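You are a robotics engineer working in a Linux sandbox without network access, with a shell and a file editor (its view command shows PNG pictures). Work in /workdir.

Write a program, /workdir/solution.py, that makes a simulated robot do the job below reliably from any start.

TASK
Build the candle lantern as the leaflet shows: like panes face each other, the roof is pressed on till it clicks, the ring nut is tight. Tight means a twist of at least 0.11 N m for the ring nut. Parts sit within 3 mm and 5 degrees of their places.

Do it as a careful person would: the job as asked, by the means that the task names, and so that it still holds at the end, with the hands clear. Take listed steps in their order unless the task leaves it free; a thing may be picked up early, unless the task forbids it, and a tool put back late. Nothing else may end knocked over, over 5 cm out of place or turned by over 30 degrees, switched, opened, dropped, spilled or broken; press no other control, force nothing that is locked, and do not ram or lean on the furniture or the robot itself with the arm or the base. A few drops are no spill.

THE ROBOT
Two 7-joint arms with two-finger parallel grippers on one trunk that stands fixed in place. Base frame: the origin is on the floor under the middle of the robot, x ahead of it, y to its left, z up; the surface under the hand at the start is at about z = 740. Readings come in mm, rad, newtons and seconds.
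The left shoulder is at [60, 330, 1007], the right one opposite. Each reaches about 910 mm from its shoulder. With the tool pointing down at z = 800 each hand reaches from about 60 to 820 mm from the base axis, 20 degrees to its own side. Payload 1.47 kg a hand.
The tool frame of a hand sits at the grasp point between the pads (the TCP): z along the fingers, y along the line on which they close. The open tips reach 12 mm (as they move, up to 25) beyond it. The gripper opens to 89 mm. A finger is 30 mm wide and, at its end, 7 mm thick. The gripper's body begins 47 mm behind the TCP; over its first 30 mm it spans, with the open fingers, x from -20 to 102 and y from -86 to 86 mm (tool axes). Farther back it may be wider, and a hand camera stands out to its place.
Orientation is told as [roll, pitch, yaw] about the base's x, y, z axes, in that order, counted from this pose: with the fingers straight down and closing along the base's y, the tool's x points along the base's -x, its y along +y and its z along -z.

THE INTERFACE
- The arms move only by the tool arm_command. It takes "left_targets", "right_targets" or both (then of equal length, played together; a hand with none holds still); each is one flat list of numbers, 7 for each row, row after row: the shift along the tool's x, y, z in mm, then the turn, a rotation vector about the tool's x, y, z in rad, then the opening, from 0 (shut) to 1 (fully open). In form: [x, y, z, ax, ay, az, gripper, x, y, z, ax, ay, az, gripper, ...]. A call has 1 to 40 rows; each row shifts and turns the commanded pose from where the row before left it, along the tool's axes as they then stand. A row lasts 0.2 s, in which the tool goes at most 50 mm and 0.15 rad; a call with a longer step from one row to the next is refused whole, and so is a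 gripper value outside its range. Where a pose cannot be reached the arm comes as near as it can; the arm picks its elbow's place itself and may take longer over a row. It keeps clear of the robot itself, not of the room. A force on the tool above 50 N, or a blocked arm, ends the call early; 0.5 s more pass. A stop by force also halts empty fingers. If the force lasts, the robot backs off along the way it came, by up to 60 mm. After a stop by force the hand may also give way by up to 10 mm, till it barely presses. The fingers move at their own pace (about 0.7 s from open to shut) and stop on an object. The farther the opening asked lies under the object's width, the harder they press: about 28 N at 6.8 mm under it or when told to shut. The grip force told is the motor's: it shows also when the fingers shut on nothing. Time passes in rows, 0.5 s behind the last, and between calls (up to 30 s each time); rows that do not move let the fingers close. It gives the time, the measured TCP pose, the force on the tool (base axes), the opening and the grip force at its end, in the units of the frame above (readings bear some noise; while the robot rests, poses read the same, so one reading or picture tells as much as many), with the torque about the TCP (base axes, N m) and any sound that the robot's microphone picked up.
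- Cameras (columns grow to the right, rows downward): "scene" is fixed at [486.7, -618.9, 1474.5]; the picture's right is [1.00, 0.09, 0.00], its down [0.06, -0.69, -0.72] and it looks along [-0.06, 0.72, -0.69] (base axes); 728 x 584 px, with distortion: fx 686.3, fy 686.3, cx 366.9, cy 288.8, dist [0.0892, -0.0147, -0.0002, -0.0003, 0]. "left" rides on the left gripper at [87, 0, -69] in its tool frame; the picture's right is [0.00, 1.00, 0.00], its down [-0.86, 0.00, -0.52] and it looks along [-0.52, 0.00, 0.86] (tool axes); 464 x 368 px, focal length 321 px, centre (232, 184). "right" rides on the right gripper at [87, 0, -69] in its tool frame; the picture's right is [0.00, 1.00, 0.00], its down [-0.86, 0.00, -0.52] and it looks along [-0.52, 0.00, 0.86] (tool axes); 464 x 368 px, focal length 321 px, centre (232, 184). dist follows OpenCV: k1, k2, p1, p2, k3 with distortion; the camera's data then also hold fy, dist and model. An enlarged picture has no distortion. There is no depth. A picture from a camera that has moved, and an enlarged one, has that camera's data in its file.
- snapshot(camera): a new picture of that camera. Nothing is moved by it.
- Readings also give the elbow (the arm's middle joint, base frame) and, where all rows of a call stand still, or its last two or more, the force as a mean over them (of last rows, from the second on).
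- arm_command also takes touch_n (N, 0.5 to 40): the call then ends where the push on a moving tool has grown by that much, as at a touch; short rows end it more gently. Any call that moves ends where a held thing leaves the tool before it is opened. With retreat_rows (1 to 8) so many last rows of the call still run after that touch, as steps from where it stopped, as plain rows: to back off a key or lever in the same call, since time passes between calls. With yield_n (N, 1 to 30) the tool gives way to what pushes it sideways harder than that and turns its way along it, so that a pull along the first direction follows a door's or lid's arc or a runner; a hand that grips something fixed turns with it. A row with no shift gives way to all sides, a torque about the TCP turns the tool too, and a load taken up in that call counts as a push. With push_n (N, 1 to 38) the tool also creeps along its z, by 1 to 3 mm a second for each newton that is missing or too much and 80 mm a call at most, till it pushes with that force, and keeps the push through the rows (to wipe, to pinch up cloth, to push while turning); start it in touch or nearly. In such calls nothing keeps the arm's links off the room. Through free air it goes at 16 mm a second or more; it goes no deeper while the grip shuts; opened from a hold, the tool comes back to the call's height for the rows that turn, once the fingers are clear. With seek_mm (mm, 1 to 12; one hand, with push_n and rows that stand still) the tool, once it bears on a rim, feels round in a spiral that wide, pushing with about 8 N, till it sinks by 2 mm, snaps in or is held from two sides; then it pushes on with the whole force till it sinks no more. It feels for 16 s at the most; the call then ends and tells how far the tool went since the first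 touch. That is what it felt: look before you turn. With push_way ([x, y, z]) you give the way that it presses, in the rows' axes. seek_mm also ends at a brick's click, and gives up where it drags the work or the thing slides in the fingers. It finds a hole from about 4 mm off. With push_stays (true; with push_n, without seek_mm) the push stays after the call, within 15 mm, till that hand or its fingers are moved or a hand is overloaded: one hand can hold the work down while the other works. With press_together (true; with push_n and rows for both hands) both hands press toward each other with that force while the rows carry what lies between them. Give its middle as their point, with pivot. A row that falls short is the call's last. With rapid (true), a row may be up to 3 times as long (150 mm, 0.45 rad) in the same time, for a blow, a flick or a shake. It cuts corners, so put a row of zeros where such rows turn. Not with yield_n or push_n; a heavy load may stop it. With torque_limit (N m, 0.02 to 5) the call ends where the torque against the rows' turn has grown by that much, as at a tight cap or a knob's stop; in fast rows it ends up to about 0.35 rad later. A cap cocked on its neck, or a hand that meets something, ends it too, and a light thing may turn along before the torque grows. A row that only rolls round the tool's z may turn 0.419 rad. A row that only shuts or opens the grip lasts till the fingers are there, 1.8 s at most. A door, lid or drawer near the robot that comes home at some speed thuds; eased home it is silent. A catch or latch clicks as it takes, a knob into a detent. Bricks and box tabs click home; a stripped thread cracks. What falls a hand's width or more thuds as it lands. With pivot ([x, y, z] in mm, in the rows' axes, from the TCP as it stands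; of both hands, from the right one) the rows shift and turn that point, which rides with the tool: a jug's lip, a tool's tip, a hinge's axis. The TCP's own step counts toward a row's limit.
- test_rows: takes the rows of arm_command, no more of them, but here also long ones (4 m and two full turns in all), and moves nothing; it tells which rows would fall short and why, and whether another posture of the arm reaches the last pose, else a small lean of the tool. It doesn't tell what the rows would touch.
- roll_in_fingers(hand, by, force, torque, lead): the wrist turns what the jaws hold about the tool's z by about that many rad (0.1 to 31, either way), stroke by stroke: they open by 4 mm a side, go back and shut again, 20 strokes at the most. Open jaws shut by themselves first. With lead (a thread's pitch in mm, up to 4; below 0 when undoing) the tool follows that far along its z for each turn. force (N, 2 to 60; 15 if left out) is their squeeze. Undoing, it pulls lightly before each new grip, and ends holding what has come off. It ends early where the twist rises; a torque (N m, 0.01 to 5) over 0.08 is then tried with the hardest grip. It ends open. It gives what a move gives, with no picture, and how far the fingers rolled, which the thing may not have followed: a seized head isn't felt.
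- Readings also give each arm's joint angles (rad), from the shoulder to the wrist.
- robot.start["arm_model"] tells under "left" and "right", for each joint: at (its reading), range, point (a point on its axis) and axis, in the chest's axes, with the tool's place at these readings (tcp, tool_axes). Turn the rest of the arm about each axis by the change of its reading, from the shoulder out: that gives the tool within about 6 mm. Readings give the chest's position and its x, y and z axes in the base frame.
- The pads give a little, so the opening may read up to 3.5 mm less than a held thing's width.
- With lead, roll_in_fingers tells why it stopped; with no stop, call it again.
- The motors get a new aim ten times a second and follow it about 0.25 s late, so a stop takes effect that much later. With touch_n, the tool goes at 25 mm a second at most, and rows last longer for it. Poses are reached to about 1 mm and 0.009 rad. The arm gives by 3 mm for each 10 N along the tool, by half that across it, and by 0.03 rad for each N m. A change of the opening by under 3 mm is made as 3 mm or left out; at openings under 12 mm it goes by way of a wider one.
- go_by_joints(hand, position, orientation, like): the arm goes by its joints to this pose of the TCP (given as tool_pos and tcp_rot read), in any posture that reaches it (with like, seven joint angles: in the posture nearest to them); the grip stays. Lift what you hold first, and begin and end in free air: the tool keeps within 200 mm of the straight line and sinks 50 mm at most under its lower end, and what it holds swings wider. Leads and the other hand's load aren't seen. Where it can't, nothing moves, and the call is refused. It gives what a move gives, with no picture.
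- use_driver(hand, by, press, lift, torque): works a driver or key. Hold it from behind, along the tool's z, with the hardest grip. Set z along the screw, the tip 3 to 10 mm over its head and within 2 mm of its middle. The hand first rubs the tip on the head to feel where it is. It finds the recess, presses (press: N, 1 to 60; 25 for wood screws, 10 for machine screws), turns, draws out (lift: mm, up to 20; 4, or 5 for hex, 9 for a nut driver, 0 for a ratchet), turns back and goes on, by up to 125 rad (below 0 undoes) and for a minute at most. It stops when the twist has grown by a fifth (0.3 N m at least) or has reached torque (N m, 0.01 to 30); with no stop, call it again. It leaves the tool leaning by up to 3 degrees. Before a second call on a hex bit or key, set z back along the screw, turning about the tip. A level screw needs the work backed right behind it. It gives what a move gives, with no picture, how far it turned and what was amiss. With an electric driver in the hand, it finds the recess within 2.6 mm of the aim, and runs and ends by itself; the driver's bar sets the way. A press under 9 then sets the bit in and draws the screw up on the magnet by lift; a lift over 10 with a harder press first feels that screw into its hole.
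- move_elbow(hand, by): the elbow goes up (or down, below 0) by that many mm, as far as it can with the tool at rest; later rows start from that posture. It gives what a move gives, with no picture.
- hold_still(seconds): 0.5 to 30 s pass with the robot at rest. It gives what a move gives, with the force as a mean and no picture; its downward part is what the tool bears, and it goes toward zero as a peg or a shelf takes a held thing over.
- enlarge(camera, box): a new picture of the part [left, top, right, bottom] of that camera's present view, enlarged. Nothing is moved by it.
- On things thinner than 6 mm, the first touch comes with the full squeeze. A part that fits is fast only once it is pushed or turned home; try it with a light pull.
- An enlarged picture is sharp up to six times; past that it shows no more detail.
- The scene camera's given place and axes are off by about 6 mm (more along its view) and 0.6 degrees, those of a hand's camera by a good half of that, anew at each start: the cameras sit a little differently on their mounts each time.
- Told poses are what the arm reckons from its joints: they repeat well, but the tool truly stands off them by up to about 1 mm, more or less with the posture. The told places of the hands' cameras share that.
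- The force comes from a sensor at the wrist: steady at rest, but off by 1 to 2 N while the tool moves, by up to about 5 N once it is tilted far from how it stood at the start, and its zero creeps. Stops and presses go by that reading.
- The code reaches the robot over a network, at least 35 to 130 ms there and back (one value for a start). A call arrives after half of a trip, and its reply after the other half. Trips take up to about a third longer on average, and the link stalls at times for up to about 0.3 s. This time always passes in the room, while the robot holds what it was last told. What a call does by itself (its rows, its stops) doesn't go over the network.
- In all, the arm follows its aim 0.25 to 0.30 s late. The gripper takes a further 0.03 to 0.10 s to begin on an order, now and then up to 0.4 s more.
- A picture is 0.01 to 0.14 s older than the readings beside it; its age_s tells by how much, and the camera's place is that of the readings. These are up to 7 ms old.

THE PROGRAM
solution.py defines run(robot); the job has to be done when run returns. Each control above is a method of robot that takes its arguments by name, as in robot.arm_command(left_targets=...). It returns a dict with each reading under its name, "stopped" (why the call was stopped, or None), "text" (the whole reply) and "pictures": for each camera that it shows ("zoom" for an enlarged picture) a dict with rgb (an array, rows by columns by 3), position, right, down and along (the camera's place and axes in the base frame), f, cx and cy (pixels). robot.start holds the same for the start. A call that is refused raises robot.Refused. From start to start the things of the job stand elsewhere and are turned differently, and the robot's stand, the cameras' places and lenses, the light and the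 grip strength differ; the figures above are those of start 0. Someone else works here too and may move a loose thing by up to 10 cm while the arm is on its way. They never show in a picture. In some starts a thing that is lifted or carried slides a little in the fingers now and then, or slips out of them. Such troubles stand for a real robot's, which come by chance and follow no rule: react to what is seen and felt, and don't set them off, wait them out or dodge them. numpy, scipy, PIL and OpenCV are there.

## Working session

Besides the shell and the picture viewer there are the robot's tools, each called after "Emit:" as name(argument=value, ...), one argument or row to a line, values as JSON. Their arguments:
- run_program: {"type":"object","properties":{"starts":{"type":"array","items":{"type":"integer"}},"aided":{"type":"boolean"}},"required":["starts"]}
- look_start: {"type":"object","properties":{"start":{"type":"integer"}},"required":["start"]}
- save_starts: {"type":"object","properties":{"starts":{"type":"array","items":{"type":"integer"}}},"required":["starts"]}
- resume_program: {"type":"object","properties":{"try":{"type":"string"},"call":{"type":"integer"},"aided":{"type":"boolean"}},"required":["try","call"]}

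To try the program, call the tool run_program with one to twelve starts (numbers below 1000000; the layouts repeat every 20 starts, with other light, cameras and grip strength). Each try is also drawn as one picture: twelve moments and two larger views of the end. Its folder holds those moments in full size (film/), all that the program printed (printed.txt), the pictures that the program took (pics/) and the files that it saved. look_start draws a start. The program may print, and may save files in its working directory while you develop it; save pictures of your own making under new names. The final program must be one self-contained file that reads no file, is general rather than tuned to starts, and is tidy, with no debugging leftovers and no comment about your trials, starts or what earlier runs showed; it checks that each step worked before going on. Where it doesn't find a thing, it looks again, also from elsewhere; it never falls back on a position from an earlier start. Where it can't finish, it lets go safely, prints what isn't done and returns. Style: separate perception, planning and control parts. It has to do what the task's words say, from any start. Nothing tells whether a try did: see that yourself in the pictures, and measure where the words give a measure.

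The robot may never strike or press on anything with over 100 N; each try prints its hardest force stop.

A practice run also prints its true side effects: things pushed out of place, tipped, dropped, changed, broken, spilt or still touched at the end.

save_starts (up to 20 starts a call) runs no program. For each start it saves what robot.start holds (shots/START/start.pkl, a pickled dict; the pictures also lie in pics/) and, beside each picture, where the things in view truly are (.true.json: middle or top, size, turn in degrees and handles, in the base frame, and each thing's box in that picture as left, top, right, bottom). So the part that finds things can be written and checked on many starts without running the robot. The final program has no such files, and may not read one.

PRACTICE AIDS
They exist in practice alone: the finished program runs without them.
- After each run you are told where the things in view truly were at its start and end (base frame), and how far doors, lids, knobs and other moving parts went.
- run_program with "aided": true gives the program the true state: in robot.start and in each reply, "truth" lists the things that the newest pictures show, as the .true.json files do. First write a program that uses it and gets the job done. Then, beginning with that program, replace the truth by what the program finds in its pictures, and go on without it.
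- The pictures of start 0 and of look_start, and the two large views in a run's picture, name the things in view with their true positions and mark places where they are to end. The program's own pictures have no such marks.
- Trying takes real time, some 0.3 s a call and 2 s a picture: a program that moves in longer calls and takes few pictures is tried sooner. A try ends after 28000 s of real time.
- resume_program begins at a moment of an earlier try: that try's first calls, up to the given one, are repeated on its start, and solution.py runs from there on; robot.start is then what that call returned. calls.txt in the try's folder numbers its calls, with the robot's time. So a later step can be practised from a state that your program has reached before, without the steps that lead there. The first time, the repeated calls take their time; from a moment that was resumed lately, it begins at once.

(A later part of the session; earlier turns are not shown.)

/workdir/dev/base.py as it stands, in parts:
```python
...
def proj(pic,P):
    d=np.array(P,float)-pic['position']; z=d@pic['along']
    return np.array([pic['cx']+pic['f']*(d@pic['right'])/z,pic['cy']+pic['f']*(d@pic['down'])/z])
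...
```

View /workdir/view/a.png

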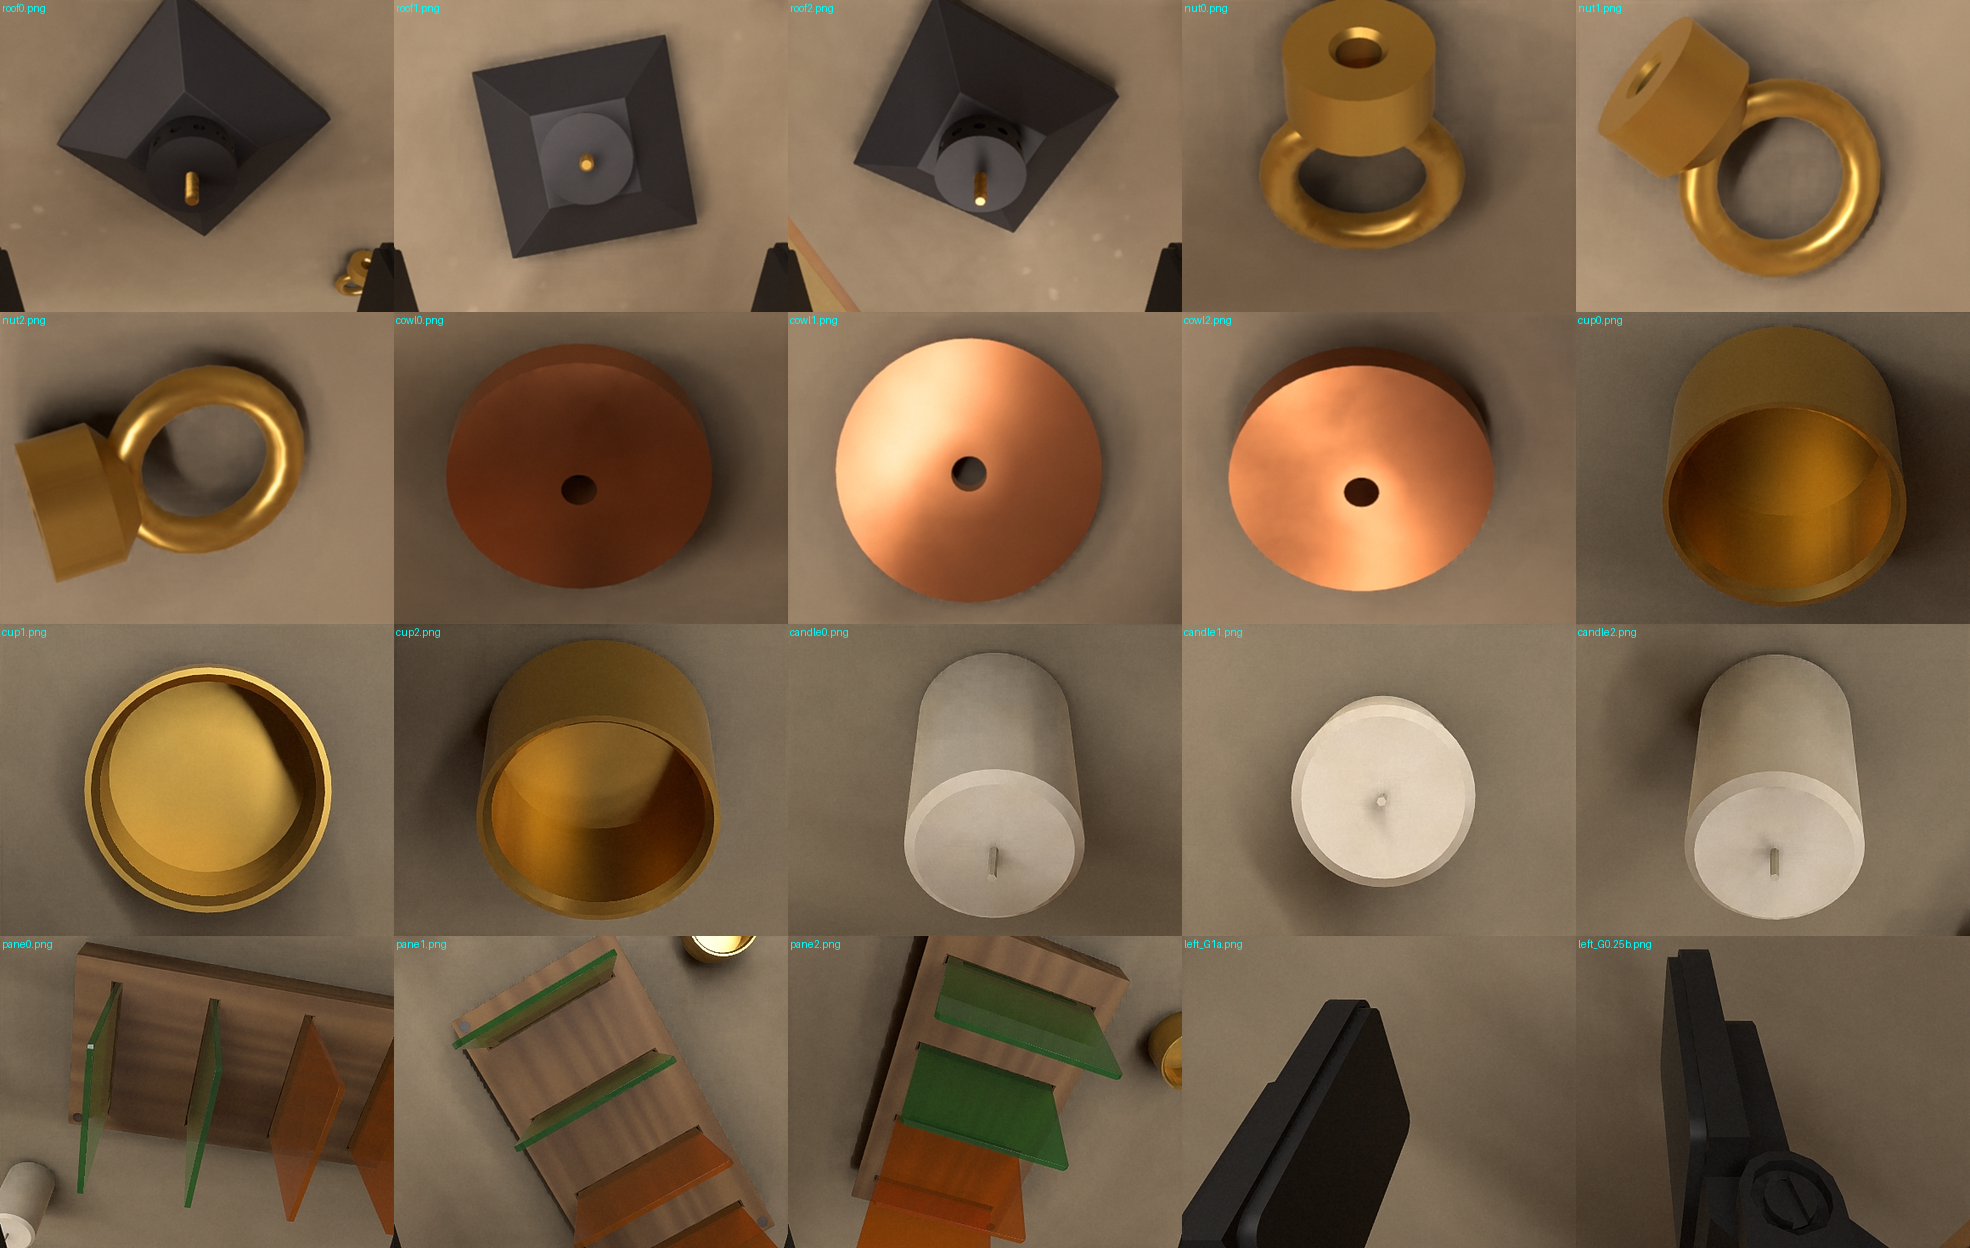

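```bash
mkdir -p /workdir/src && cd /workdir && cat > src/a_head.py <<'EOF'
"""Builds the candle lantern of the leaflet: cup, candle, panes, roof, cowl and ring nut.

Units are mm, rad and N. A pose is a 4 x 4 matrix in the base frame unless it says otherwise.
"""
import itertools
from collections import namedtuple

import cv2
import numpy as np
from scipy.spatial.transform import Rotation

# ======================================================================================
# Geometry
# ======================================================================================

X, Y, Z = np.eye(3)
HANDS = ("left", "right")
TOOL_DOWN = np.diag([-1.0, 1.0, -1.0])


def turn(vector):
    return Rotation.from_rotvec(np.asarray(vector, float)).as_matrix()


def turn_vector(matrix):
    return Rotation.from_matrix(matrix[:3, :3]).as_rotvec()


def pose(position=(0, 0, 0), axes=np.eye(3)):
    result = np.eye(4)
    result[:3, :3], result[:3, 3] = axes, position
    return result


def upright(x, y, z, yaw=0.0):
    return pose((x, y, z), turn(yaw * Z))


def inverse(at):
    return pose(-at[:3, :3].T @ at[:3, 3], at[:3, :3].T)


def carry(at, points):
    return np.asarray(points, float) @ at[:3, :3].T + at[:3, 3]


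def shifted(at, by):
    return pose(at[:3, 3] + by, at[:3, :3])


def yaw_of(at):
    return np.arctan2(at[1, 0], at[0, 0])


def tilt_of(at):
    return np.arccos(np.clip(at[2, 2], -1, 1))


def wrap(angle, period=2 * np.pi):
    return (angle + period / 2) % period - period / 2


def apart(a, b):
    """Distance and angle between two poses."""
    return np.linalg.norm(a[:3, 3] - b[:3, 3]), np.linalg.norm(turn_vector(a[:3, :3].T @ b[:3, :3]))


EOF
cat > src/b_solid.py <<'EOF'
# ======================================================================================
# Shapes: every part is a union of convex pieces, with its foot at z = 0
# ======================================================================================

class Solid:
    def __init__(self, pieces):
        self.pieces = [np.asarray(piece, float) for piece in pieces]
        self.points = np.vstack(self.pieces)
        ends = np.cumsum([len(piece) for piece in self.pieces])
        self.spans = list(zip(np.r_[0, ends[:-1]], ends))
        self.middle = (self.points.min(0) + self.points.max(0)) / 2


def loft(*levels):
    """Corners of a stack of rectangles, each given as (x0, x1, y0, y1, z)."""
    return np.array([(x, y, z) for x0, x1, y0, y1, z in levels for x in (x0, x1) for y in (y0, y1)], float)


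def block(x0, x1, y0, y1, z0, z1):
    return loft((x0, x1, y0, y1, z0), (x0, x1, y0, y1, z1))


def lathe(*levels, sides=40):
    """Corners of a round body, given as (radius, z) levels."""
    angles = np.arange(sides) * 2 * np.pi / sides
    return np.array([(r * np.cos(a), r * np.sin(a), z) for r, z in levels for a in angles])


def hoop(radius, thickness, height, segments=20):
    """Convex segments of a ring that stands in the x-z plane."""
    section = lathe((thickness / 2, 0), sides=10) + radius * X
    cuts = [section @ turn(a * Y).T + height * Z for a in np.linspace(0, 2 * np.pi, segments + 1)]
    return [np.vstack(pair) for pair in zip(cuts, cuts[1:])]


EOF
cat > dev/vis0.py <<'EOF'
# development tools: loading, drawing, free-form multi-view fits
import pickle,glob,json,os,sys
exec(open('/workdir/src/a_head.py').read()); exec(open('/workdir/src/b_solid.py').read())
from scipy.optimize import least_squares
class V:
    def __init__(s,pic):
        s.rgb=pic['rgb']; s.img=cv2.GaussianBlur(pic['rgb'].astype(np.float32),(0,0),0.8)
        A=np.column_stack([pic['right'],pic['down'],pic['along']]); u,_,vt=np.linalg.svd(A)
        s.told=pose(pic['position'],u@vt); s.f=pic['f']; s.c=np.array([pic['cx'],pic['cy']])-0.5
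        s.pic=pic
        if 'tool' in pic: s.hand=pic['cam']; s.tool=pose(*pic['tool'][s.hand]); s.w=pic['width'][s.hand]
    def pr(s,P,cam):
        q=(P-cam[:3,3])@cam[:3,:3]; return s.f*q[:,:2]/q[:,2:]+s.c
def load(f): return V(pickle.load(open(f,'rb')))
def d6(p): return pose(p[:3],turn(p[3:6]))
def hulls(uv,spans): return [a+cv2.convexHull(uv[a:b].astype(np.float32),returnPoints=False)[:,0] for a,b in spans]
def render(uv,spans,shape):
    m=np.zeros(shape[:2],np.uint8)
    for h in hulls(uv,spans): cv2.fillConvexPoly(m,np.round(np.clip(uv[h],-1e4,1e4)*16).astype(np.int32),1,8,4)
    return m
def samples(v,uv,spans,step=4,hide=None):
    m=render(uv,spans,v.rgb.shape); I=[];J=[];T=[];N=[]
    for h in hulls(uv,spans):
        a=h;b=np.roll(h,-1); d=uv[b]-uv[a]; L=np.linalg.norm(d,axis=1); cum=np.r_[0,np.cumsum(L)]
        s=np.arange(step/2,cum[-1],step); k=np.searchsorted(cum,s)-1
        n=np.c_[d[k,1],-d[k,0]]/L[k,None]
        if len(s) and np.mean(np.sum(n*(uv[a[k]]-uv[h].mean(0)),1))<0: n=-n
        I.append(a[k]);J.append(b[k]);T.append((s-cum[k])/L[k]);N.append(n)
    I,J,T,N=map(np.concatenate,(I,J,T,N)); p=uv[I]*(1-T[:,None])+uv[J]*T[:,None]
    H,W=m.shape; ok=(p[:,0]>6)&(p[:,0]<W-7)&(p[:,1]>6)&(p[:,1]<H-7)
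    for r in(1.5,4):
        q=np.round(p+r*N).astype(int); ok&=m[q[:,1].clip(0,H-1),q[:,0].clip(0,W-1)]==0
    if hide is not None:
        q=np.round(p).astype(int); ok&=hide[q[:,1].clip(0,H-1),q[:,0].clip(0,W-1)]==0
    return I[ok],J[ok],T[ok],N[ok],p[ok]
def edges(v,p,n,r,dark):
    s=np.arange(-r-1,r+1.01,.5); q=(p[:,None]+s[None,:,None]*n[:,None]).astype(np.float32)
    pr=cv2.remap(v.img,q[...,0],q[...,1],cv2.INTER_CUBIC,borderMode=cv2.BORDER_REPLICATE)
    g=pr[:,2:]-pr[:,:-2]; g=g.mean(2) if dark else np.linalg.norm(g,axis=2)/1.7; s=s[1:-1]
    k=np.argmax((g*np.exp(-.5*(s/r)**2))[:,1:-1],1)+1; i=np.arange(len(k))
    a,b,c=g[i,k-1],g[i,k],g[i,k+1]; off=np.clip(.5*(a-c)/np.minimum(a-2*b+c,-1e-6),-1,1)
    return p+(s[k]+.5*off)[:,None]*n,b
def multifit(items,x0,free,prior=None,ranges=(14,8,4,3,2,2),dark=True,minc=3,quiet=False):
    """items: (view, fn(x)->(Solid, pose, cam), hide)"""
    x=dict(x0); keys=list(free)
    def un(z):
        y=dict(x); o=0
        for k in keys:
            n=np.size(x0[k]); y[k]=z[o:o+n] if np.ndim(x0[k]) else z[o]; o+=n
        return y
    def uvof(it,y):
        so,P,cam=it[1](y); return it[0].pr(carry(P,so.points),cam),so
    for r in ranges:
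        obs=[]
        for it in items:
            uv,so=uvof(it,x); I,J,T,N,p=samples(it[0],uv,so.spans,hide=it[2])
            if len(p)==0: obs.append((I,J,T,N,p)); continue
            e,st=edges(it[0],p,N,r,dark); ok=st>minc; obs.append((I[ok],J[ok],T[ok],N[ok],e[ok]))
        def res(z,split=False):
            y=un(z); out=[]
            for it,(I,J,T,N,e) in zip(items,obs):
                uv,_=uvof(it,y); out.append(np.sum((uv[I]*(1-T[:,None])+uv[J]*T[:,None]-e)*N,1))
            if split: return out
            if prior: out.append(prior(y))
            return np.concatenate(out)
        z0=np.concatenate([np.atleast_1d(x[k]) for k in keys]).astype(float)
        sol=least_squares(res,z0,loss='cauchy',f_scale=max(.3,r/6),x_scale='jac',max_nfev=8); x=un(sol.x)
    if not quiet: print('med|res|',np.round([np.median(np.abs(a)) if len(a) else -1 for a in res(sol.x,True)],2))
    return x
def overlay(v,so,P,cam,scale=2,crop=None):
    uv=v.pr(carry(P,so.points),cam); im=cv2.resize(v.rgb,None,fx=scale,fy=scale,interpolation=cv2.INTER_CUBIC).copy()
    p=samples(v,uv,so.spans,step=4)[4]
    for q in (p+.5)*scale-.5: cv2.circle(im,(int(q[0]*16),int(q[1]*16)),14,(0,255,255),-1,cv2.LINE_AA,4)
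    return im
def sheet(ims,cols,f):
    h=max(i.shape[0] for i in ims); w=max(i.shape[1] for i in ims); W=np.zeros((h*((len(ims)+cols-1)//cols),w*cols,3),np.uint8)
    for k,i in enumerate(ims): W[h*(k//cols):h*(k//cols)+i.shape[0],w*(k%cols):w*(k%cols)+i.shape[1]]=i
    cv2.imwrite(f,W[:,:,::-1])
np.set_printoptions(precision=3,suppress=True,linewidth=170)
EOF
cat > dev/g1.py <<'EOF'
exec(open('/workdir/dev/vis0.py').read())
import functools
for s in range(0,20,4):
    d=pickle.load(open(f'shots/{s}/start.pkl','rb'))
    for h in HANDS:
        T=pose(d[h+'_tool_pos'],Rotation.from_euler('xyz',d[h+'_tcp_rot']).as_matrix()@TOOL_DOWN); M=inverse(T)@V(d['pictures'][h]).told
        print(s,h,M[:3,3],M[:3,2],M[:3,0],'dist' in d['pictures'][h])
@functools.lru_cache(64)
def frame(B,t,i,o,co,ch,H):
    P=[block(-B,B,-B,B,0,t)]
    post=[loft((i+4.6,o,i+4.6,o,t),(i+4.6,o,i+4.6,o,H-ch),(i+6.6,o-co,i+6.6,o-co,H)),
          loft((i,i+8,i,i+8,t),(i,i+8,i,i+8,H-ch),(i,i+6.5,i,i+6.5,H))]
    lip=loft((i,i+5,i+11.7,o,t),(i,i+5,i+11.7,o,H-ch),(i,i+5,i+13.2,o-co,H)); post+=[lip,lip[:,[1,0,2]]]
    for k in range(4): P+=[p@turn(k*np.pi/2*Z).T for p in post]
    return Solid(P)
items=[]; x0=dict(B=55.,t=10.,i=36.5,o=53.,co=1.5,ch=4.,H=108.,F=np.array([461,28,740,0,0,.07]),left=np.zeros(6),right=np.zeros(6))
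K=[]
for h in HANDS:
    for k in range(10):
        v=load(f'runs/004_start14/{h}_F{k}z.pkl'); K.append(f'{h}{k}'); x0[K[-1]]=np.zeros(6)
        def fn(x,v=v,key=K[-1]):
            return frame(*[float(x[k]) for k in('B','t','i','o','co','ch','H')]),d6(x['F']),v.tool@d6(x[key])@inverse(v.tool)@v.told@d6(x[v.hand])
        items.append((v,fn,None))
x=multifit(items,x0,['F','left','right'],ranges=(16,10,6))
print(x['F'],x['left'],x['right'])
x=multifit(items,x,['F','left','right','t','i','o','co','ch'],ranges=(4,3))
print({k:v for k,v in x.items() if k not in K})
pickle.dump(x,open('dev/x14a.pkl','wb'))
# each view alone
for it,key in zip(items,K):
    y=multifit([it],x,[key],ranges=(3,2),quiet=True); x[key]=y[key]
x=multifit(items,x,['t','i','o','co','ch','H'],ranges=(2,2))
print({k:v for k,v in x.items() if k not in K})
for it,key in zip(items,K):
    y=multifit([it],x,[key],ranges=(2,),quiet=True); x[key]=y[key]; print(key,y[key][:3],y[key][3:]*1e3)
sheet([overlay(it[0],*it[1](x)) for it in (items[0],items[13])],2,'view/a.png')
EOF
time python3 dev/g1.py
```

```text
0 left [ 86.9  -0.7 -69.7] [-0.517  0.001  0.856] [0.002 1.    0.   ] False
0 right [ 86.761   0.3   -69.474] [-0.517  0.001  0.856] [ 0.001  1.    -0.   ] False
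4 left [ 85.8  -0.3 -69.4] [-0.516  0.     0.857] [ 0.  1. -0.] False
4 right [ 87.4  -0.2 -69.4] [-0.516  0.001  0.856] [ 0.     1.    -0.001] False
8 left [ 87.039  -0.552 -69.524] [-0.517  0.     0.856] [0.001 1.    0.   ] False
8 right [ 86.699   0.773 -69.3  ] [-0.517 -0.001  0.856] [-0.     1.     0.001] False
12 left [ 86.8   0.7 -69.6] [-0.517 -0.     0.856] [-0.001  1.     0.   ] False
12 right [ 86.261  -0.661 -69.574] [-0.516 -0.001  0.857] [0.    1.    0.001] False
16 left [ 87.3     0.239 -69.6  ] [-0.517 -0.001  0.856] [-0.     1.     0.001] False
16 right [ 86.239   0.2   -69.328] [-0.517  0.     0.856] [0.001 1.    0.   ] False
med|res| [0.89 0.89 0.99 1.01 0.92 0.85 0.96 0.79 0.83 1.04 0.83 1.28 0.99 1.17 1.21 1.84 2.79 0.89 1.3  0.9 ]
[461.028  28.06  740.575  -0.004  -0.      0.082] [-0.251 -0.91   0.126 -0.003 -0.002 -0.01 ] [ 0.606 -1.817 -5.581 -0.007  0.011 -0.005]
med|res| [0.2  0.46 0.16 0.22 0.83 0.25 0.4  0.39 0.12 0.24 0.55 1.34 0.38 1.28 1.07 2.47 3.16 0.59 0.64 0.22]
{'B': 55.0, 't': np.float64(11.622579470474212), 'i': np.float64(36.23837855210348), 'o': np.float64(52.164851635815985), 'co': np.float64(1.227085432716901), 'ch': np.float64(3.423435896641587), 'H': 108.0, 'F': array([461.217,  28.471, 739.93 ,  -0.001,   0.   ,   0.073]), 'left': array([ 0.379, -0.898,  2.467, -0.004, -0.005, -0.001]), 'right': array([ 1.232, -2.931, -3.127, -0.011,  0.01 ,  0.001])}
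med|res| [0.09 0.17 0.12 0.11 0.18 0.16 0.13 0.12 0.1  0.11 0.14 0.12 0.13 0.17 0.15 0.15 0.3  0.13 0.19 0.13]
{'B': 55.0, 't': np.float64(11.672446462928374), 'i': np.float64(36.24478939872303), 'o': np.float64(52.15348530138506), 'co': np.float64(1.1916043799837972), 'ch': np.float64(3.394290580092317), 'H': np.float64(107.94832660009108), 'F': array([461.217,  28.471, 739.93 ,  -0.001,   0.   ,   0.073]), 'left': array([ 0.379, -0.898,  2.467, -0.004, -0.005, -0.001]), 'right': array([ 1.232, -2.931, -3.127, -0.011,  0.01 ,  0.001])}
left0 [ 0.047 -0.109  0.012] [-0.192 -0.799  0.113]
left1 [-0.408 -0.262  0.284] [-0.031  1.446  1.569]
left2 [ 0.232 -0.052 -0.101] [-0.828 -1.455  0.34 ]
left3 [ 0.155 -0.122  0.011] [-1.706 -0.384  0.165]
left4 [-0.55  -0.651  0.464] [-1.484  0.308  0.575]
left5 [ 0.347 -0.106  0.048] [-1.684 -2.508  0.171]
left6 [-0.008 -0.044  0.293] [-1.414 -2.084 -0.15 ]
left7 [ 0.314 -0.258  0.282] [-2.049 -0.656  0.756]
left8 [0.078 0.102 0.005] [ 0.496 -0.26  -0.07 ]
left9 [ 0.334 -0.098 -0.258] [-0.192 -0.629  0.529]
right0 [-1.095  0.259 -0.336] [0.886 3.69  2.972]
right1 [-2.116 -0.056 -0.16 ] [0.716 5.744 3.875]
right2 [-0.405  0.63  -0.395] [1.215 3.337 3.444]
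right3 [ 0.691 -0.129 -0.218] [-0.747  3.295  3.3  ]
right4 [ 0.016 -0.144  0.718] [0.294 2.346 3.233]
right5 [ 0.886 -0.939 -0.46 ] [-0.224  4.608  3.552]
right6 [ 0.675 -1.86  -0.112] [-0.223  3.172  3.135]
right7 [-0.073  0.306  0.036] [0.436 3.124 2.404]
right8 [-0.971  0.594 -0.557] [1.501 3.311 4.206]
right9 [-0.802  0.562 -0.715] [1.156 3.598 2.38 ]
real	0m2.957s
user	0m4.546s
sys	0m0.157s
```

View /workdir/view/a.png

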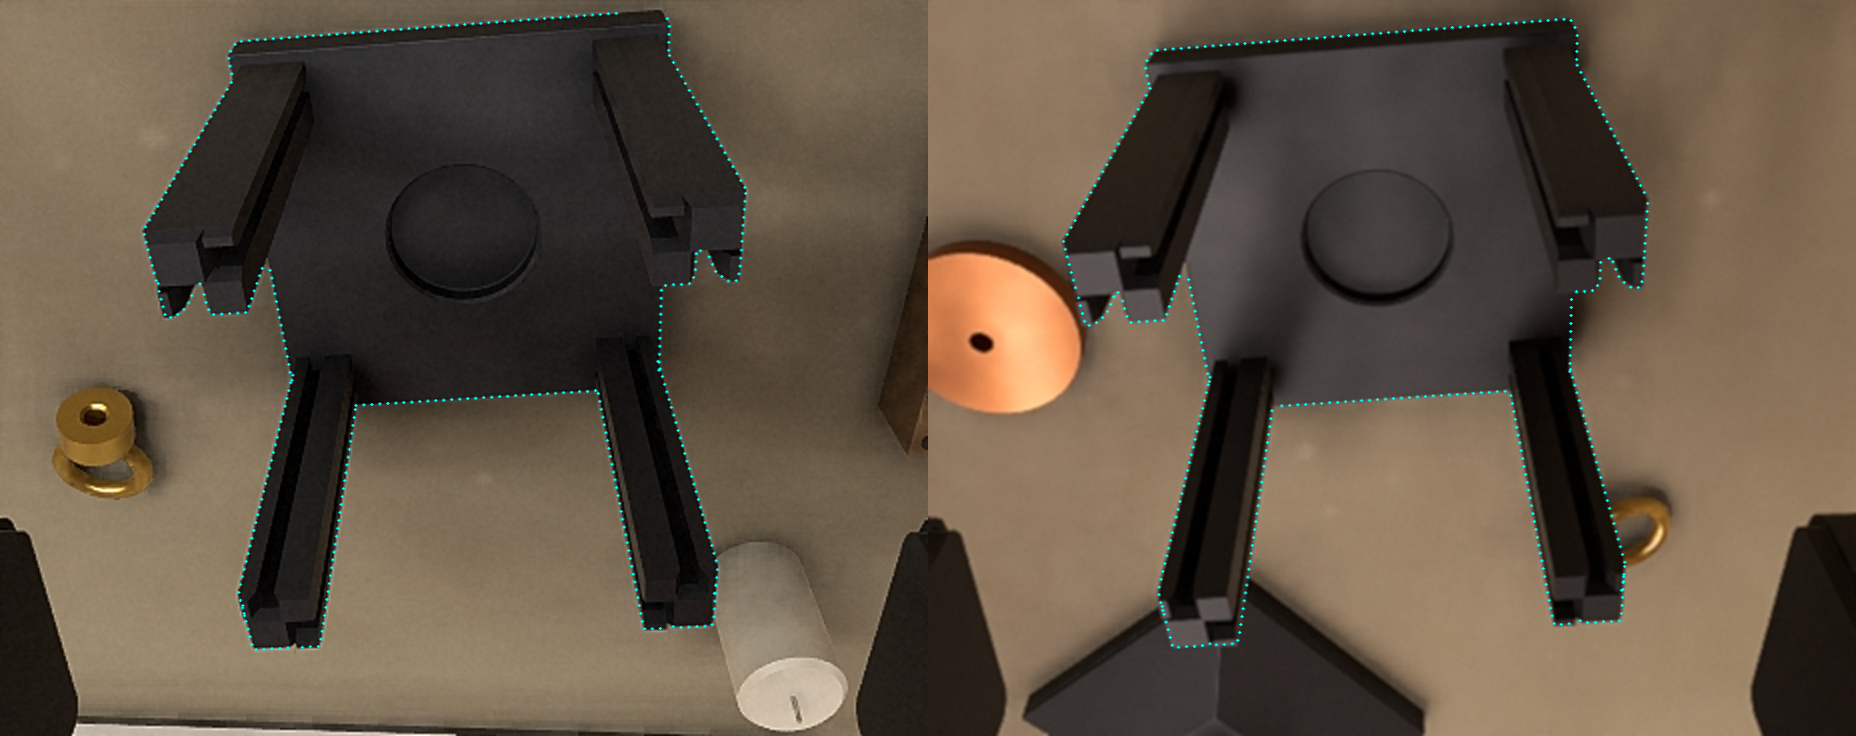

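```bash
cd /workdir && cat > dev/g2.py <<'EOF'
exec(open('/workdir/dev/g1.py').read().split("for s in range(0,20,4)")[0])
src=open('/workdir/dev/g1.py').read(); exec(src[src.index('@functools'):src.index('items=[]')])
FR=frame(55,11.8,36.2,52.2,1.2,3.4,108)
out={}
for h in HANDS:
    items=[];x=dict(F=np.array([461,28,740,0,0,.07]),C=pickle.load(open('dev/x14a.pkl','rb'))[h])
    for k in range(10):
        v=load(f'runs/004_start14/{h}_F{k}z.pkl'); M=inverse(v.tool)@v.told
        print(h,k,M[:3,3],M[:3,2],M[:3,0],v.pic['joints'][h])
        items.append((v,lambda x,v=v:(FR,d6(x['F']),v.told@d6(x['C'])),None))
    x=multifit(items,x,['F','C'],ranges=(8,5,3,2,2)); print(x); out[h]=x
    for it in items:
        y=multifit([it],x,['F'],ranges=(2,2),quiet=True); print('   ',(d6(y['F'])@[0,0,60,1]-d6(x['F'])@[0,0,60,1])[:3],(y['F']-x['F'])[3:]*1e3)
pickle.dump(out,open('dev/x14b.pkl','wb'))
v=load('runs/004_start14/left_F0.pkl'); z=load('runs/004_start14/left_F0z.pkl'); print(v.f,v.c,z.f,z.c,z.rgb.shape)
for u in (v,z):
    x=out['left']; print(multifit([(u,lambda x,v=u:(FR,d6(x['F']),v.told@d6(x['C'])),None)],x,['F'],ranges=(2,2))['F'])
EOF
python3 dev/g2.py
```

```text
left 0 [ 86.439   0.42  -69.426] [-0.518 -0.001  0.855] [-0.002  1.     0.   ] [1.253, 0.035, -0.559, 2.091, 0.017, 1.026, -2.454]
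left 1 [ 86.219   0.43  -69.546] [-0.518 -0.     0.856] [-0.  1.  0.] [0.819, 0.742, -0.541, 1.199, 0.527, 1.81, -2.852]
left 2 [ 86.053  -0.314 -69.627] [-0.517 -0.001  0.856] [-0.     1.     0.001] [1.499, 0.166, -0.812, 1.981, 0.141, 1.045, -1.731]
left 3 [ 86.222  -0.396 -69.745] [-0.516 -0.001  0.856] [-0.001  1.     0.   ] [1.487, 0.326, -0.871, 1.841, 0.274, 1.105, -1.052]
left 4 [ 86.59   -0.129 -69.591] [-0.517  0.     0.856] [-0.     1.    -0.001] [1.424, -0.01, -0.948, 2.258, 0.56, 0.759, -1.48]
left 5 [ 86.834  -0.479 -69.6  ] [-0.517 -0.001  0.856] [-0.002  1.     0.   ] [1.459, 0.415, -0.937, 1.772, 0.365, 1.141, -0.377]
left 6 [ 87.309  -0.296 -69.539] [-0.516 -0.001  0.857] [-0.001  1.     0.001] [1.525, 0.45, -1.084, 1.803, 0.433, 1.15, 0.3]
left 7 [ 86.099  -0.112 -70.215] [-0.517 -0.001  0.856] [-0.001  1.     0.   ] [0.895, 0.869, -0.546, 0.934, 0.466, 1.871, -1.649]
left 8 [ 85.956  -0.105 -69.799] [-0.516  0.     0.856] [-0.001  1.    -0.001] [1.269, -0.267, -0.665, 2.47, 0.099, 0.602, -2.08]
left 9 [ 86.34    0.428 -69.427] [-0.517 -0.001  0.856] [0.001 1.    0.001] [1.328, -0.148, -0.534, 2.061, -0.079, 1.21, -2.316]
med|res| [0.14 0.26 0.15 0.17 0.89 0.14 0.16 0.4  0.12 0.2 ]
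{'F': array([461.351,  28.642, 740.034,  -0.   ,  -0.   ,   0.074]), 'C': array([ 0.142, -0.969,  2.281, -0.005, -0.004, -0.002])}
    [-0.047 -0.053 -0.081] [-0.298  0.25  -0.001]
    [0.016 0.15  0.297] [ 0.976 -2.032  0.79 ]
    [ 0.006 -0.074 -0.193] [-1.184  0.154 -0.048]
    [-0.005  0.102 -0.062] [-0.167 -0.81   0.087]
    [-0.585 -0.241  0.566] [0.511 0.095 0.636]
    [-0.097  0.011 -0.215] [-0.141 -0.589 -0.2  ]
    [0.04  0.032 0.131] [ 0.369 -0.764 -0.254]
    [0.207 0.109 0.152] [-0.565 -1.863  0.088]
    [ 0.029 -0.04  -0.038] [0.478 0.741 0.042]
    [ 0.318  0.048 -0.373] [-0.464  0.062  0.371]
right 0 [ 86.499  -0.634 -69.501] [-0.516 -0.001  0.856] [0.    1.    0.001] [1.478, 0.199, -0.738, 1.941, 0.155, 1.058, -2.468]
right 1 [ 87.271  -0.562 -69.484] [-0.518 -0.     0.856] [-0.  1.  0.] [0.824, 0.902, -0.557, 0.932, 0.635, 1.913, -2.747]
right 2 [ 86.338  -0.387 -69.575] [-0.517 -0.001  0.856] [-0.001  1.     0.001] [1.646, 0.394, -0.963, 1.806, 0.356, 1.124, -1.791]
right 3 [ 85.861  -0.079 -69.372] [-0.517 -0.001  0.856] [-0.     1.     0.001] [1.609, 0.579, -1.047, 1.651, 0.527, 1.223, -1.122]
right 4 [ 86.25    0.066 -69.809] [-0.518 -0.     0.856] [-0.001  1.    -0.   ] [1.656, 0.182, -1.114, 2.15, 0.764, 0.81, -1.517]
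right 5 [ 85.913   0.437 -69.399] [-0.516 -0.     0.856] [-0.001  1.    -0.001] [1.569, 0.688, -1.131, 1.576, 0.639, 1.292, -0.442]
right 6 [ 86.439   0.527 -69.128] [-0.517  0.001  0.856] [ 0.001  1.    -0.001] [1.609, 0.763, -1.283, 1.616, 0.749, 1.337, 0.218]
right 7 [ 86.494  -0.587 -69.667] [-0.518  0.001  0.856] [ 0.     1.    -0.001] [2.813, 0.314, -1.963, 2.456, 0.543, 0.414, -1.632]
right 8 [ 86.652  -0.689 -69.537] [-0.516  0.     0.856] [-0.     1.    -0.001] [1.194, 0.897, -0.787, 0.972, 0.499, 1.815, -2.073]
right 9 [ 86.369  -0.592 -69.416] [-0.516 -0.001  0.857] [-0.002  1.     0.001] [1.873, 0.014, -1.035, 1.918, 0.016, 1.216, -2.307]
med|res| [0.32 0.34 0.24 0.29 0.34 0.26 0.37 0.24 0.37 0.36]
{'F': array([460.265,  27.616, 740.193,   0.001,   0.001,   0.08 ]), 'C': array([-0.307, -1.475, -3.647, -0.006,  0.012, -0.003])}
    [ 0.287 -0.087 -0.132] [-1.05   0.977  0.496]
    [-0.036  0.11   0.795] [ 2.925 -1.387 -0.292]
    [-0.053 -0.006 -0.182] [0.126 0.019 0.677]
    [ 0.042 -0.168 -0.032] [0.622 0.371 0.618]
    [0.081 0.105 0.658] [ 1.235 -4.131 -0.292]
    [-0.127 -0.1   -0.203] [-0.796 -0.861  1.192]
    [-0.162  0.02   0.054] [-1.345 -2.983  0.715]
    [-0.109  0.054 -0.301] [-1.928 -1.693  0.16 ]
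    [-0.145  0.205  0.147] [2.33  2.138 0.344]
    [ 0.477 -0.037 -0.627] [-0.698  0.968 -0.14 ]
320.7 [231.5 183.5] 513.1 [231.5 158.7] (368, 464, 3)
med|res| [0.09]
[461.358  28.489 739.845  -0.001  -0.      0.074]
med|res| [0.1]
[461.289  28.571 739.953  -0.001   0.      0.074]
```

```bash
cd /workdir && python3 - <<'EOF'
s=open('dev/vis0.py').read()
s=s.replace("s.w=pic['width'][s.hand]\n","s.w=pic['width'][s.hand]; s.tool[:3,:3]=s.told[:3,:3]@MOUNT[:3,:3].T; s.nom=s.tool@MOUNT\n")
s=s.replace("class V:","MOUNT=pose((86.6,0,-69.5),np.column_stack([Y,(-np.cos(.5432),0,-np.sin(.5432)),(-np.sin(.5432),0,np.cos(.5432))]))\nclass V:")
open('dev/vis0.py','w').write(s)
EOF
cat > dev/g3.py <<'EOF'
exec(open('/workdir/dev/vis0.py').read()); import functools
src=open('/workdir/dev/g1.py').read(); exec(src[src.index('@functools'):src.index('items=[]')])
FR=frame(55,11.8,36.2,52.2,1.2,3.4,108)
A=[]
for f in glob.glob('runs/004_start14/*z.pkl'):
    p=pickle.load(open(f,'rb')); v=V(p); A.append((inverse(pose(*p['tool'][v.hand]))@v.told)[:3].ravel())
print(np.mean(A,0).reshape(3,4).round(5).tolist(), np.arcsin(-np.mean(A,0)[2]))
out={}
for h in HANDS:
    items=[];x=pickle.load(open('dev/x14b.pkl','rb'))[h]
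    for k in range(10):
        v=load(f'runs/004_start14/{h}_F{k}z.pkl')
        items.append((v,lambda x,v=v:(FR,d6(x['F']),v.nom@d6(x['C'])),None))
    x=multifit(items,x,['F','C'],ranges=(8,5,3,2,2)); print(x); out[h]=x
    for it in items:
        y=multifit([it],x,['F'],ranges=(2,2),quiet=True); print('   ',(d6(y['F'])@[0,0,60,1]-d6(x['F'])@[0,0,60,1])[:3],(y['F']-x['F'])[3:]*1e3, it[0].told[:3,3]-it[0].nom[:3,3])
pickle.dump(out,open('dev/x14c.pkl','wb'))
EOF
python3 dev/g3.py
```

```text
[[-0.00056, -0.85604, -0.5169, 86.40742], [1.0, -0.00042, -0.0004, -0.15262], [0.00012, -0.5169, 0.85604, -69.57022]] 0.5432278047654934
med|res| [0.16 0.22 0.38 0.21 0.27 0.14 0.3  0.21 0.22 0.21]
{'F': array([460.825,  28.268, 740.053,  -0.   ,  -0.   ,   0.075]), 'C': array([-0.077, -0.891,  2.144, -0.004, -0.003, -0.003])}
    [ 0.132 -0.006 -0.034] [ 0.195  0.797 -0.256] [0.244 0.268 0.031]
    [0.08  0.061 0.538] [ 1.888 -1.565  0.245] [ 0.436  0.388 -0.126]
    [-0.206  0.051 -0.304] [-1.09   0.8   -0.325] [0.702 0.132 0.18 ]
    [ 0.099  0.021 -0.183] [-0.46  -0.385 -0.224] [0.473 0.337 0.196]
    [-0.105  0.004  0.593] [0.269 0.865 0.213] [0.118 0.068 0.089]
    [-0.086  0.052 -0.236] [-0.476 -0.593 -0.488] [0.623 0.281 0.089]
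    [-0.113  0.049  0.255] [ 0.233 -1.131 -0.525] [ 0.785  0.391 -0.053]
    [ 0.049  0.137 -0.282] [-0.249 -1.361 -0.092] [0.707 0.205 0.488]
    [-0.069 -0.049 -0.172] [ 0.631  1.616 -0.422] [0.549 0.311 0.225]
    [ 0.398  0.018 -0.291] [0.062 0.621 0.137] [ 0.307  0.401 -0.016]
med|res| [0.18 0.22 0.24 0.27 0.33 0.24 0.37 0.25 0.28 0.22]
{'F': array([460.431,  28.251, 740.019,   0.   ,   0.001,   0.077]), 'C': array([ 0.107, -1.843, -3.51 , -0.007,  0.01 ,  0.   ])}
    [ 0.005 -0.057 -0.112] [-0.499  0.285  0.353] [ 0.059 -0.679 -0.051]
    [0.103 0.105 0.455] [ 1.658 -1.981  0.045] [-0.476 -0.605  0.374]
    [-0.052 -0.039 -0.232] [ 0.31  -0.582  0.491] [-0.214 -0.548  0.045]
    [ 0.061 -0.04   0.105] [0.199 0.354 0.6  ] [-0.175 -0.709 -0.163]
    [-0.006  0.135  0.52 ] [ 0.916 -2.77  -0.171] [-0.022 -0.528  0.171]
    [-0.032  0.022 -0.086] [-0.99  -0.367  1.016] [-0.195 -0.732 -0.138]
    [-0.065  0.026  0.359] [-0.951 -1.921  0.621] [-0.189 -0.659 -0.337]
    [ 0.156 -0.083 -0.299] [-0.993 -1.213 -0.078] [-0.385 -0.41  -0.001]
    [-0.043  0.049 -0.09 ] [1.635 0.692 0.703] [-0.374 -0.51   0.228]
    [ 0.164 -0.051 -0.44 ] [-0.135  0.22  -0.275] [ 0.147 -0.767 -0.19 ]
```

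```bash
cd /workdir && cat > dev/g4.py <<'EOF'
exec(open('/workdir/dev/vis0.py').read())
ims=[]
for f in ['left_G1a','left_G0.5a','left_G0.1a','left_G0.75b']:
    v=load(f'runs/004_start14/{f}.pkl'); print(f,v.w,v.f,v.c)
    im=cv2.resize((255*(v.rgb/255.)**.5).astype(np.uint8),None,fx=1.6,fy=1.6,interpolation=cv2.INTER_CUBIC)
    ims.append(im)
sheet(ims,2,'view/a.png')
EOF
python3 dev/g4.py
```

```text
left_G1a 88.8 771.0 [557.3 -74.9]
left_G0.5a 44.7 771.0 [468.3 -74.9]
left_G0.1a 8.0 771.0 [432.2 -74.9]
left_G0.75b 66.8 771.0 [-82.2 -74.9]
```

View /workdir/view/a.png

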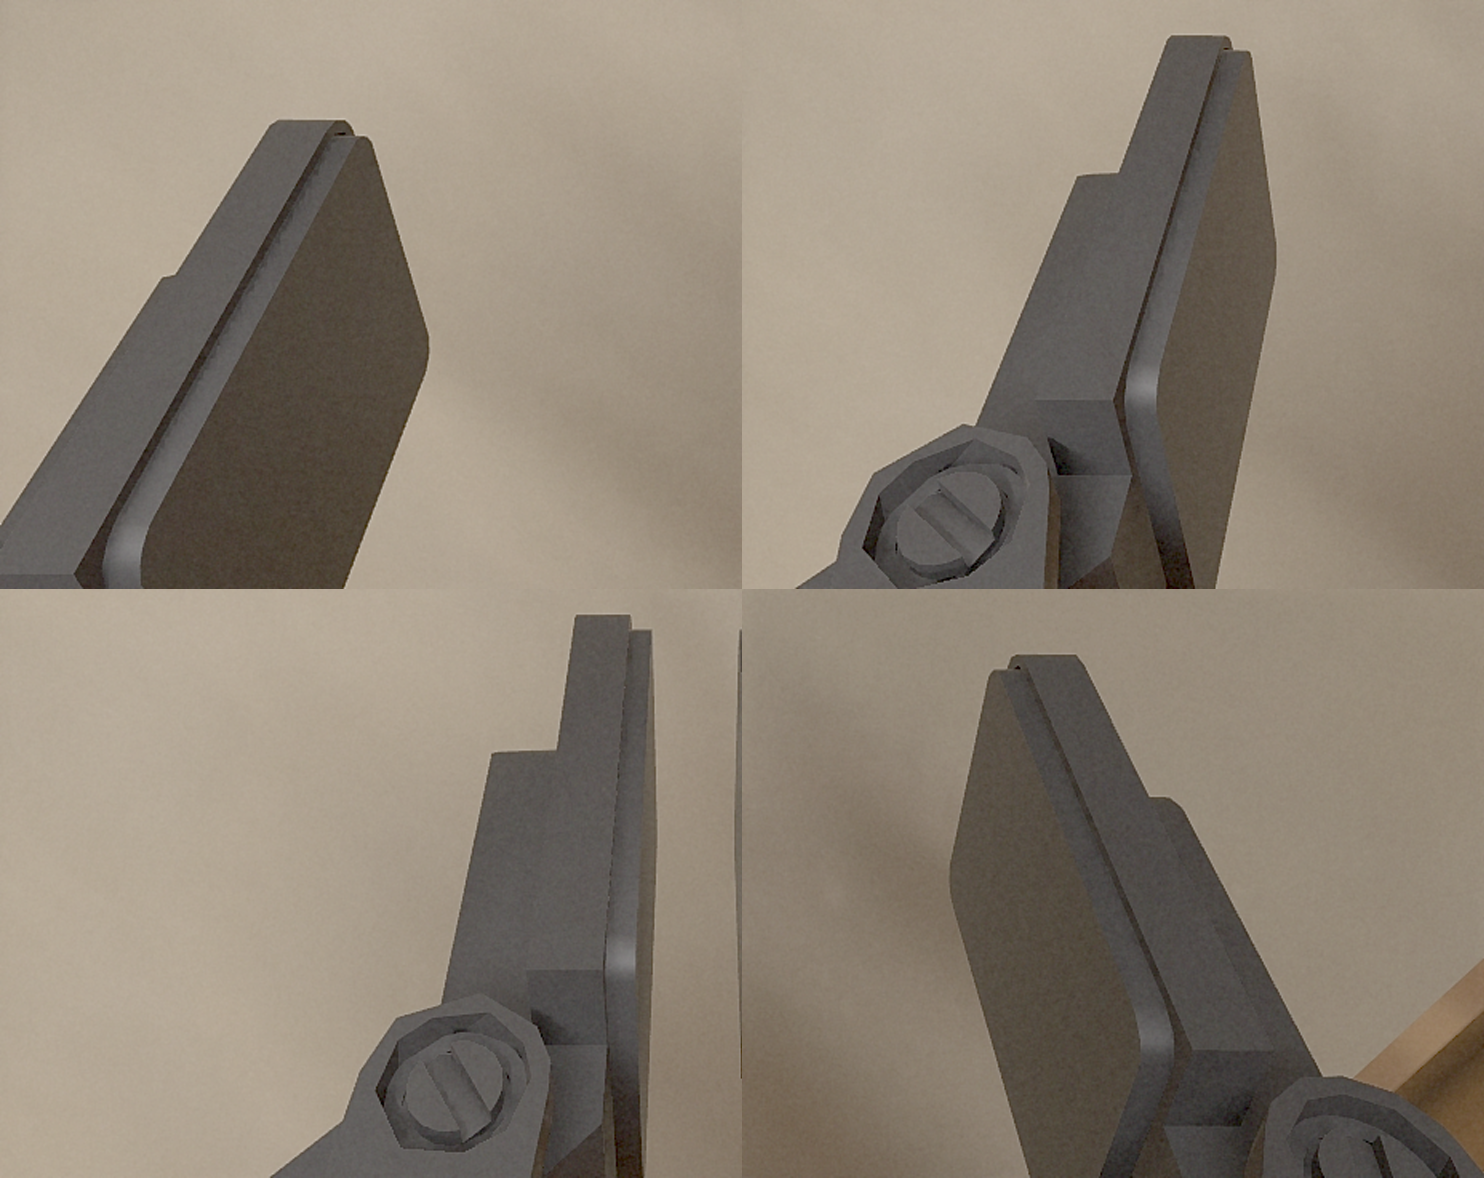

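```bash
cd /workdir && cat > dev/g5.py <<'EOF'
exec(open('/workdir/dev/vis0.py').read()); import functools
def plate(hw,y0,y1,z0,z1,r):
    a=np.linspace(0,np.pi/2,5); c=[(s*(hw-r+r*np.cos(t)),z1-r+r*np.sin(t)) for s in(1,-1) for t in a]+[(hw,z0),(-hw,z0)]
    return np.array([(x,y,z) for x,z in c for y in(y0,y1)])
G0=dict(px=15.,py=0.,pz=11.,pr=2.,qx=16.,qy0=2.,qy1=7.,qz=12.,qr=2.,bx=16.,by=12.,bz=-5.,br=2.)
def fingers(w,g):
    s=np.sqrt(55**2-(w/2-9)**2)-42.04
    P=[plate(g['px'],g['py'],2.5,-25,g['pz'],g['pr']),plate(g['qx'],g['qy0'],g['qy1'],-25,g['qz'],g['qr']),plate(g['bx'],6,g['by'],-25,g['bz'],g['br'])]
    P=[p+(0,w/2,s) for p in P]; return Solid(P+[p*(1,-1,1) for p in P])
def hidemask(v,cam):
    s=np.sqrt(55**2-(v.w/2-9)**2)-42.04
    K=Solid([block(10,20,*sorted((k*(v.w/2+3),k*(v.w/2+40))),-45+s,-18+s) for k in(1,-1)]+[block(-20,20,*sorted((k*(v.w/2-2),k*(v.w/2+20))),-45+s,-22+s) for k in(1,-1)])
    return render(v.pr(K.points,cam),K.spans,v.rgb.shape)
if __name__=='__main__':
    C=pickle.load(open('dev/x14c.pkl','rb')); items=[]; x=dict(G0,left=C['left']['C'],right=C['right']['C'])
    for h in HANDS:
        for g in (1,.75,.5,.25):
            for ab in 'ab':
                v=load(f'runs/004_start14/{h}_G{g}{ab}.pkl')
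                items.append((v,lambda x,v=v:(fingers(v.w,x),np.eye(4),MOUNT@d6(x[v.hand])),hidemask(v,MOUNT@d6(x[h]))))
    x=multifit(items,x,list(G0),ranges=(12,8,5,3,2,2)); print({k:np.round(v,3) for k,v in x.items()})
    for h in HANDS:
        y=multifit([i for i in items if i[0].hand==h],x,[h],ranges=(3,2,2)); print(h,y[h][:3],y[h][3:]*1e3,'was',x[h][:3],x[h][3:]*1e3)
    x0=dict(x)
    y=multifit(items,x,list(G0)+['left','right'],prior=lambda y:np.concatenate([(y[h]-x0[h])/[.2,.2,.2,.001,.001,.001]*.3 for h in HANDS]),ranges=(3,2,2)); print({k:np.round(v,4) for k,v in y.items()})
    pickle.dump(y,open('dev/x14f.pkl','wb'))
    sheet([overlay(it[0],*it[1](y),scale=1.5) for it in (items[0],items[7])],2,'view/a.png')
EOF
python3 dev/g5.py
```

```text
med|res| [2.5  2.5  2.5  2.47 2.5  2.18 0.57 0.15 2.5  2.5  2.5  2.5  1.83 0.94 1.26 0.36]
{'px': np.float64(15.0), 'py': np.float64(0.0), 'pz': np.float64(11.0), 'pr': np.float64(2.0), 'qx': np.float64(16.0), 'qy0': np.float64(2.0), 'qy1': np.float64(7.0), 'qz': np.float64(12.0), 'qr': np.float64(2.0), 'bx': np.float64(16.0), 'by': np.float64(12.0), 'bz': np.float64(-5.0), 'br': np.float64(2.0), 'left': array([-0.077, -0.891,  2.144, -0.004, -0.003, -0.003]), 'right': array([ 0.107, -1.843, -3.51 , -0.007,  0.01 ,  0.   ])}
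med|res| [0.5  0.68 0.58 0.48 1.19 0.92 0.23 0.55]
left [-0.36   0.849  2.757] [10.251 -0.299 -2.011] was [-0.077 -0.891  2.144] [-4.399 -2.962 -2.696]
med|res| [0.47 0.94 0.29 1.21 0.62 0.49 0.42 0.28]
right [ 0.928 -1.228 -2.324] [0.026 5.605 3.674] was [ 0.107 -1.843 -3.51 ] [-6.606 10.486  0.344]
med|res| [2.5  2.5  2.5  2.47 2.5  2.18 0.57 0.15 2.5  2.5  2.5  2.5  1.83 0.94 1.26 0.36]
{'px': np.float64(15.0), 'py': np.float64(0.0), 'pz': np.float64(11.0), 'pr': np.float64(2.0), 'qx': np.float64(16.0), 'qy0': np.float64(2.0), 'qy1': np.float64(7.0), 'qz': np.float64(12.0), 'qr': np.float64(2.0), 'bx': np.float64(16.0), 'by': np.float64(12.0), 'bz': np.float64(-5.0), 'br': np.float64(2.0), 'left': array([-0.077, -0.891,  2.144, -0.004, -0.003, -0.003]), 'right': array([ 0.107, -1.843, -3.51 , -0.007,  0.011,  0.   ])}
```

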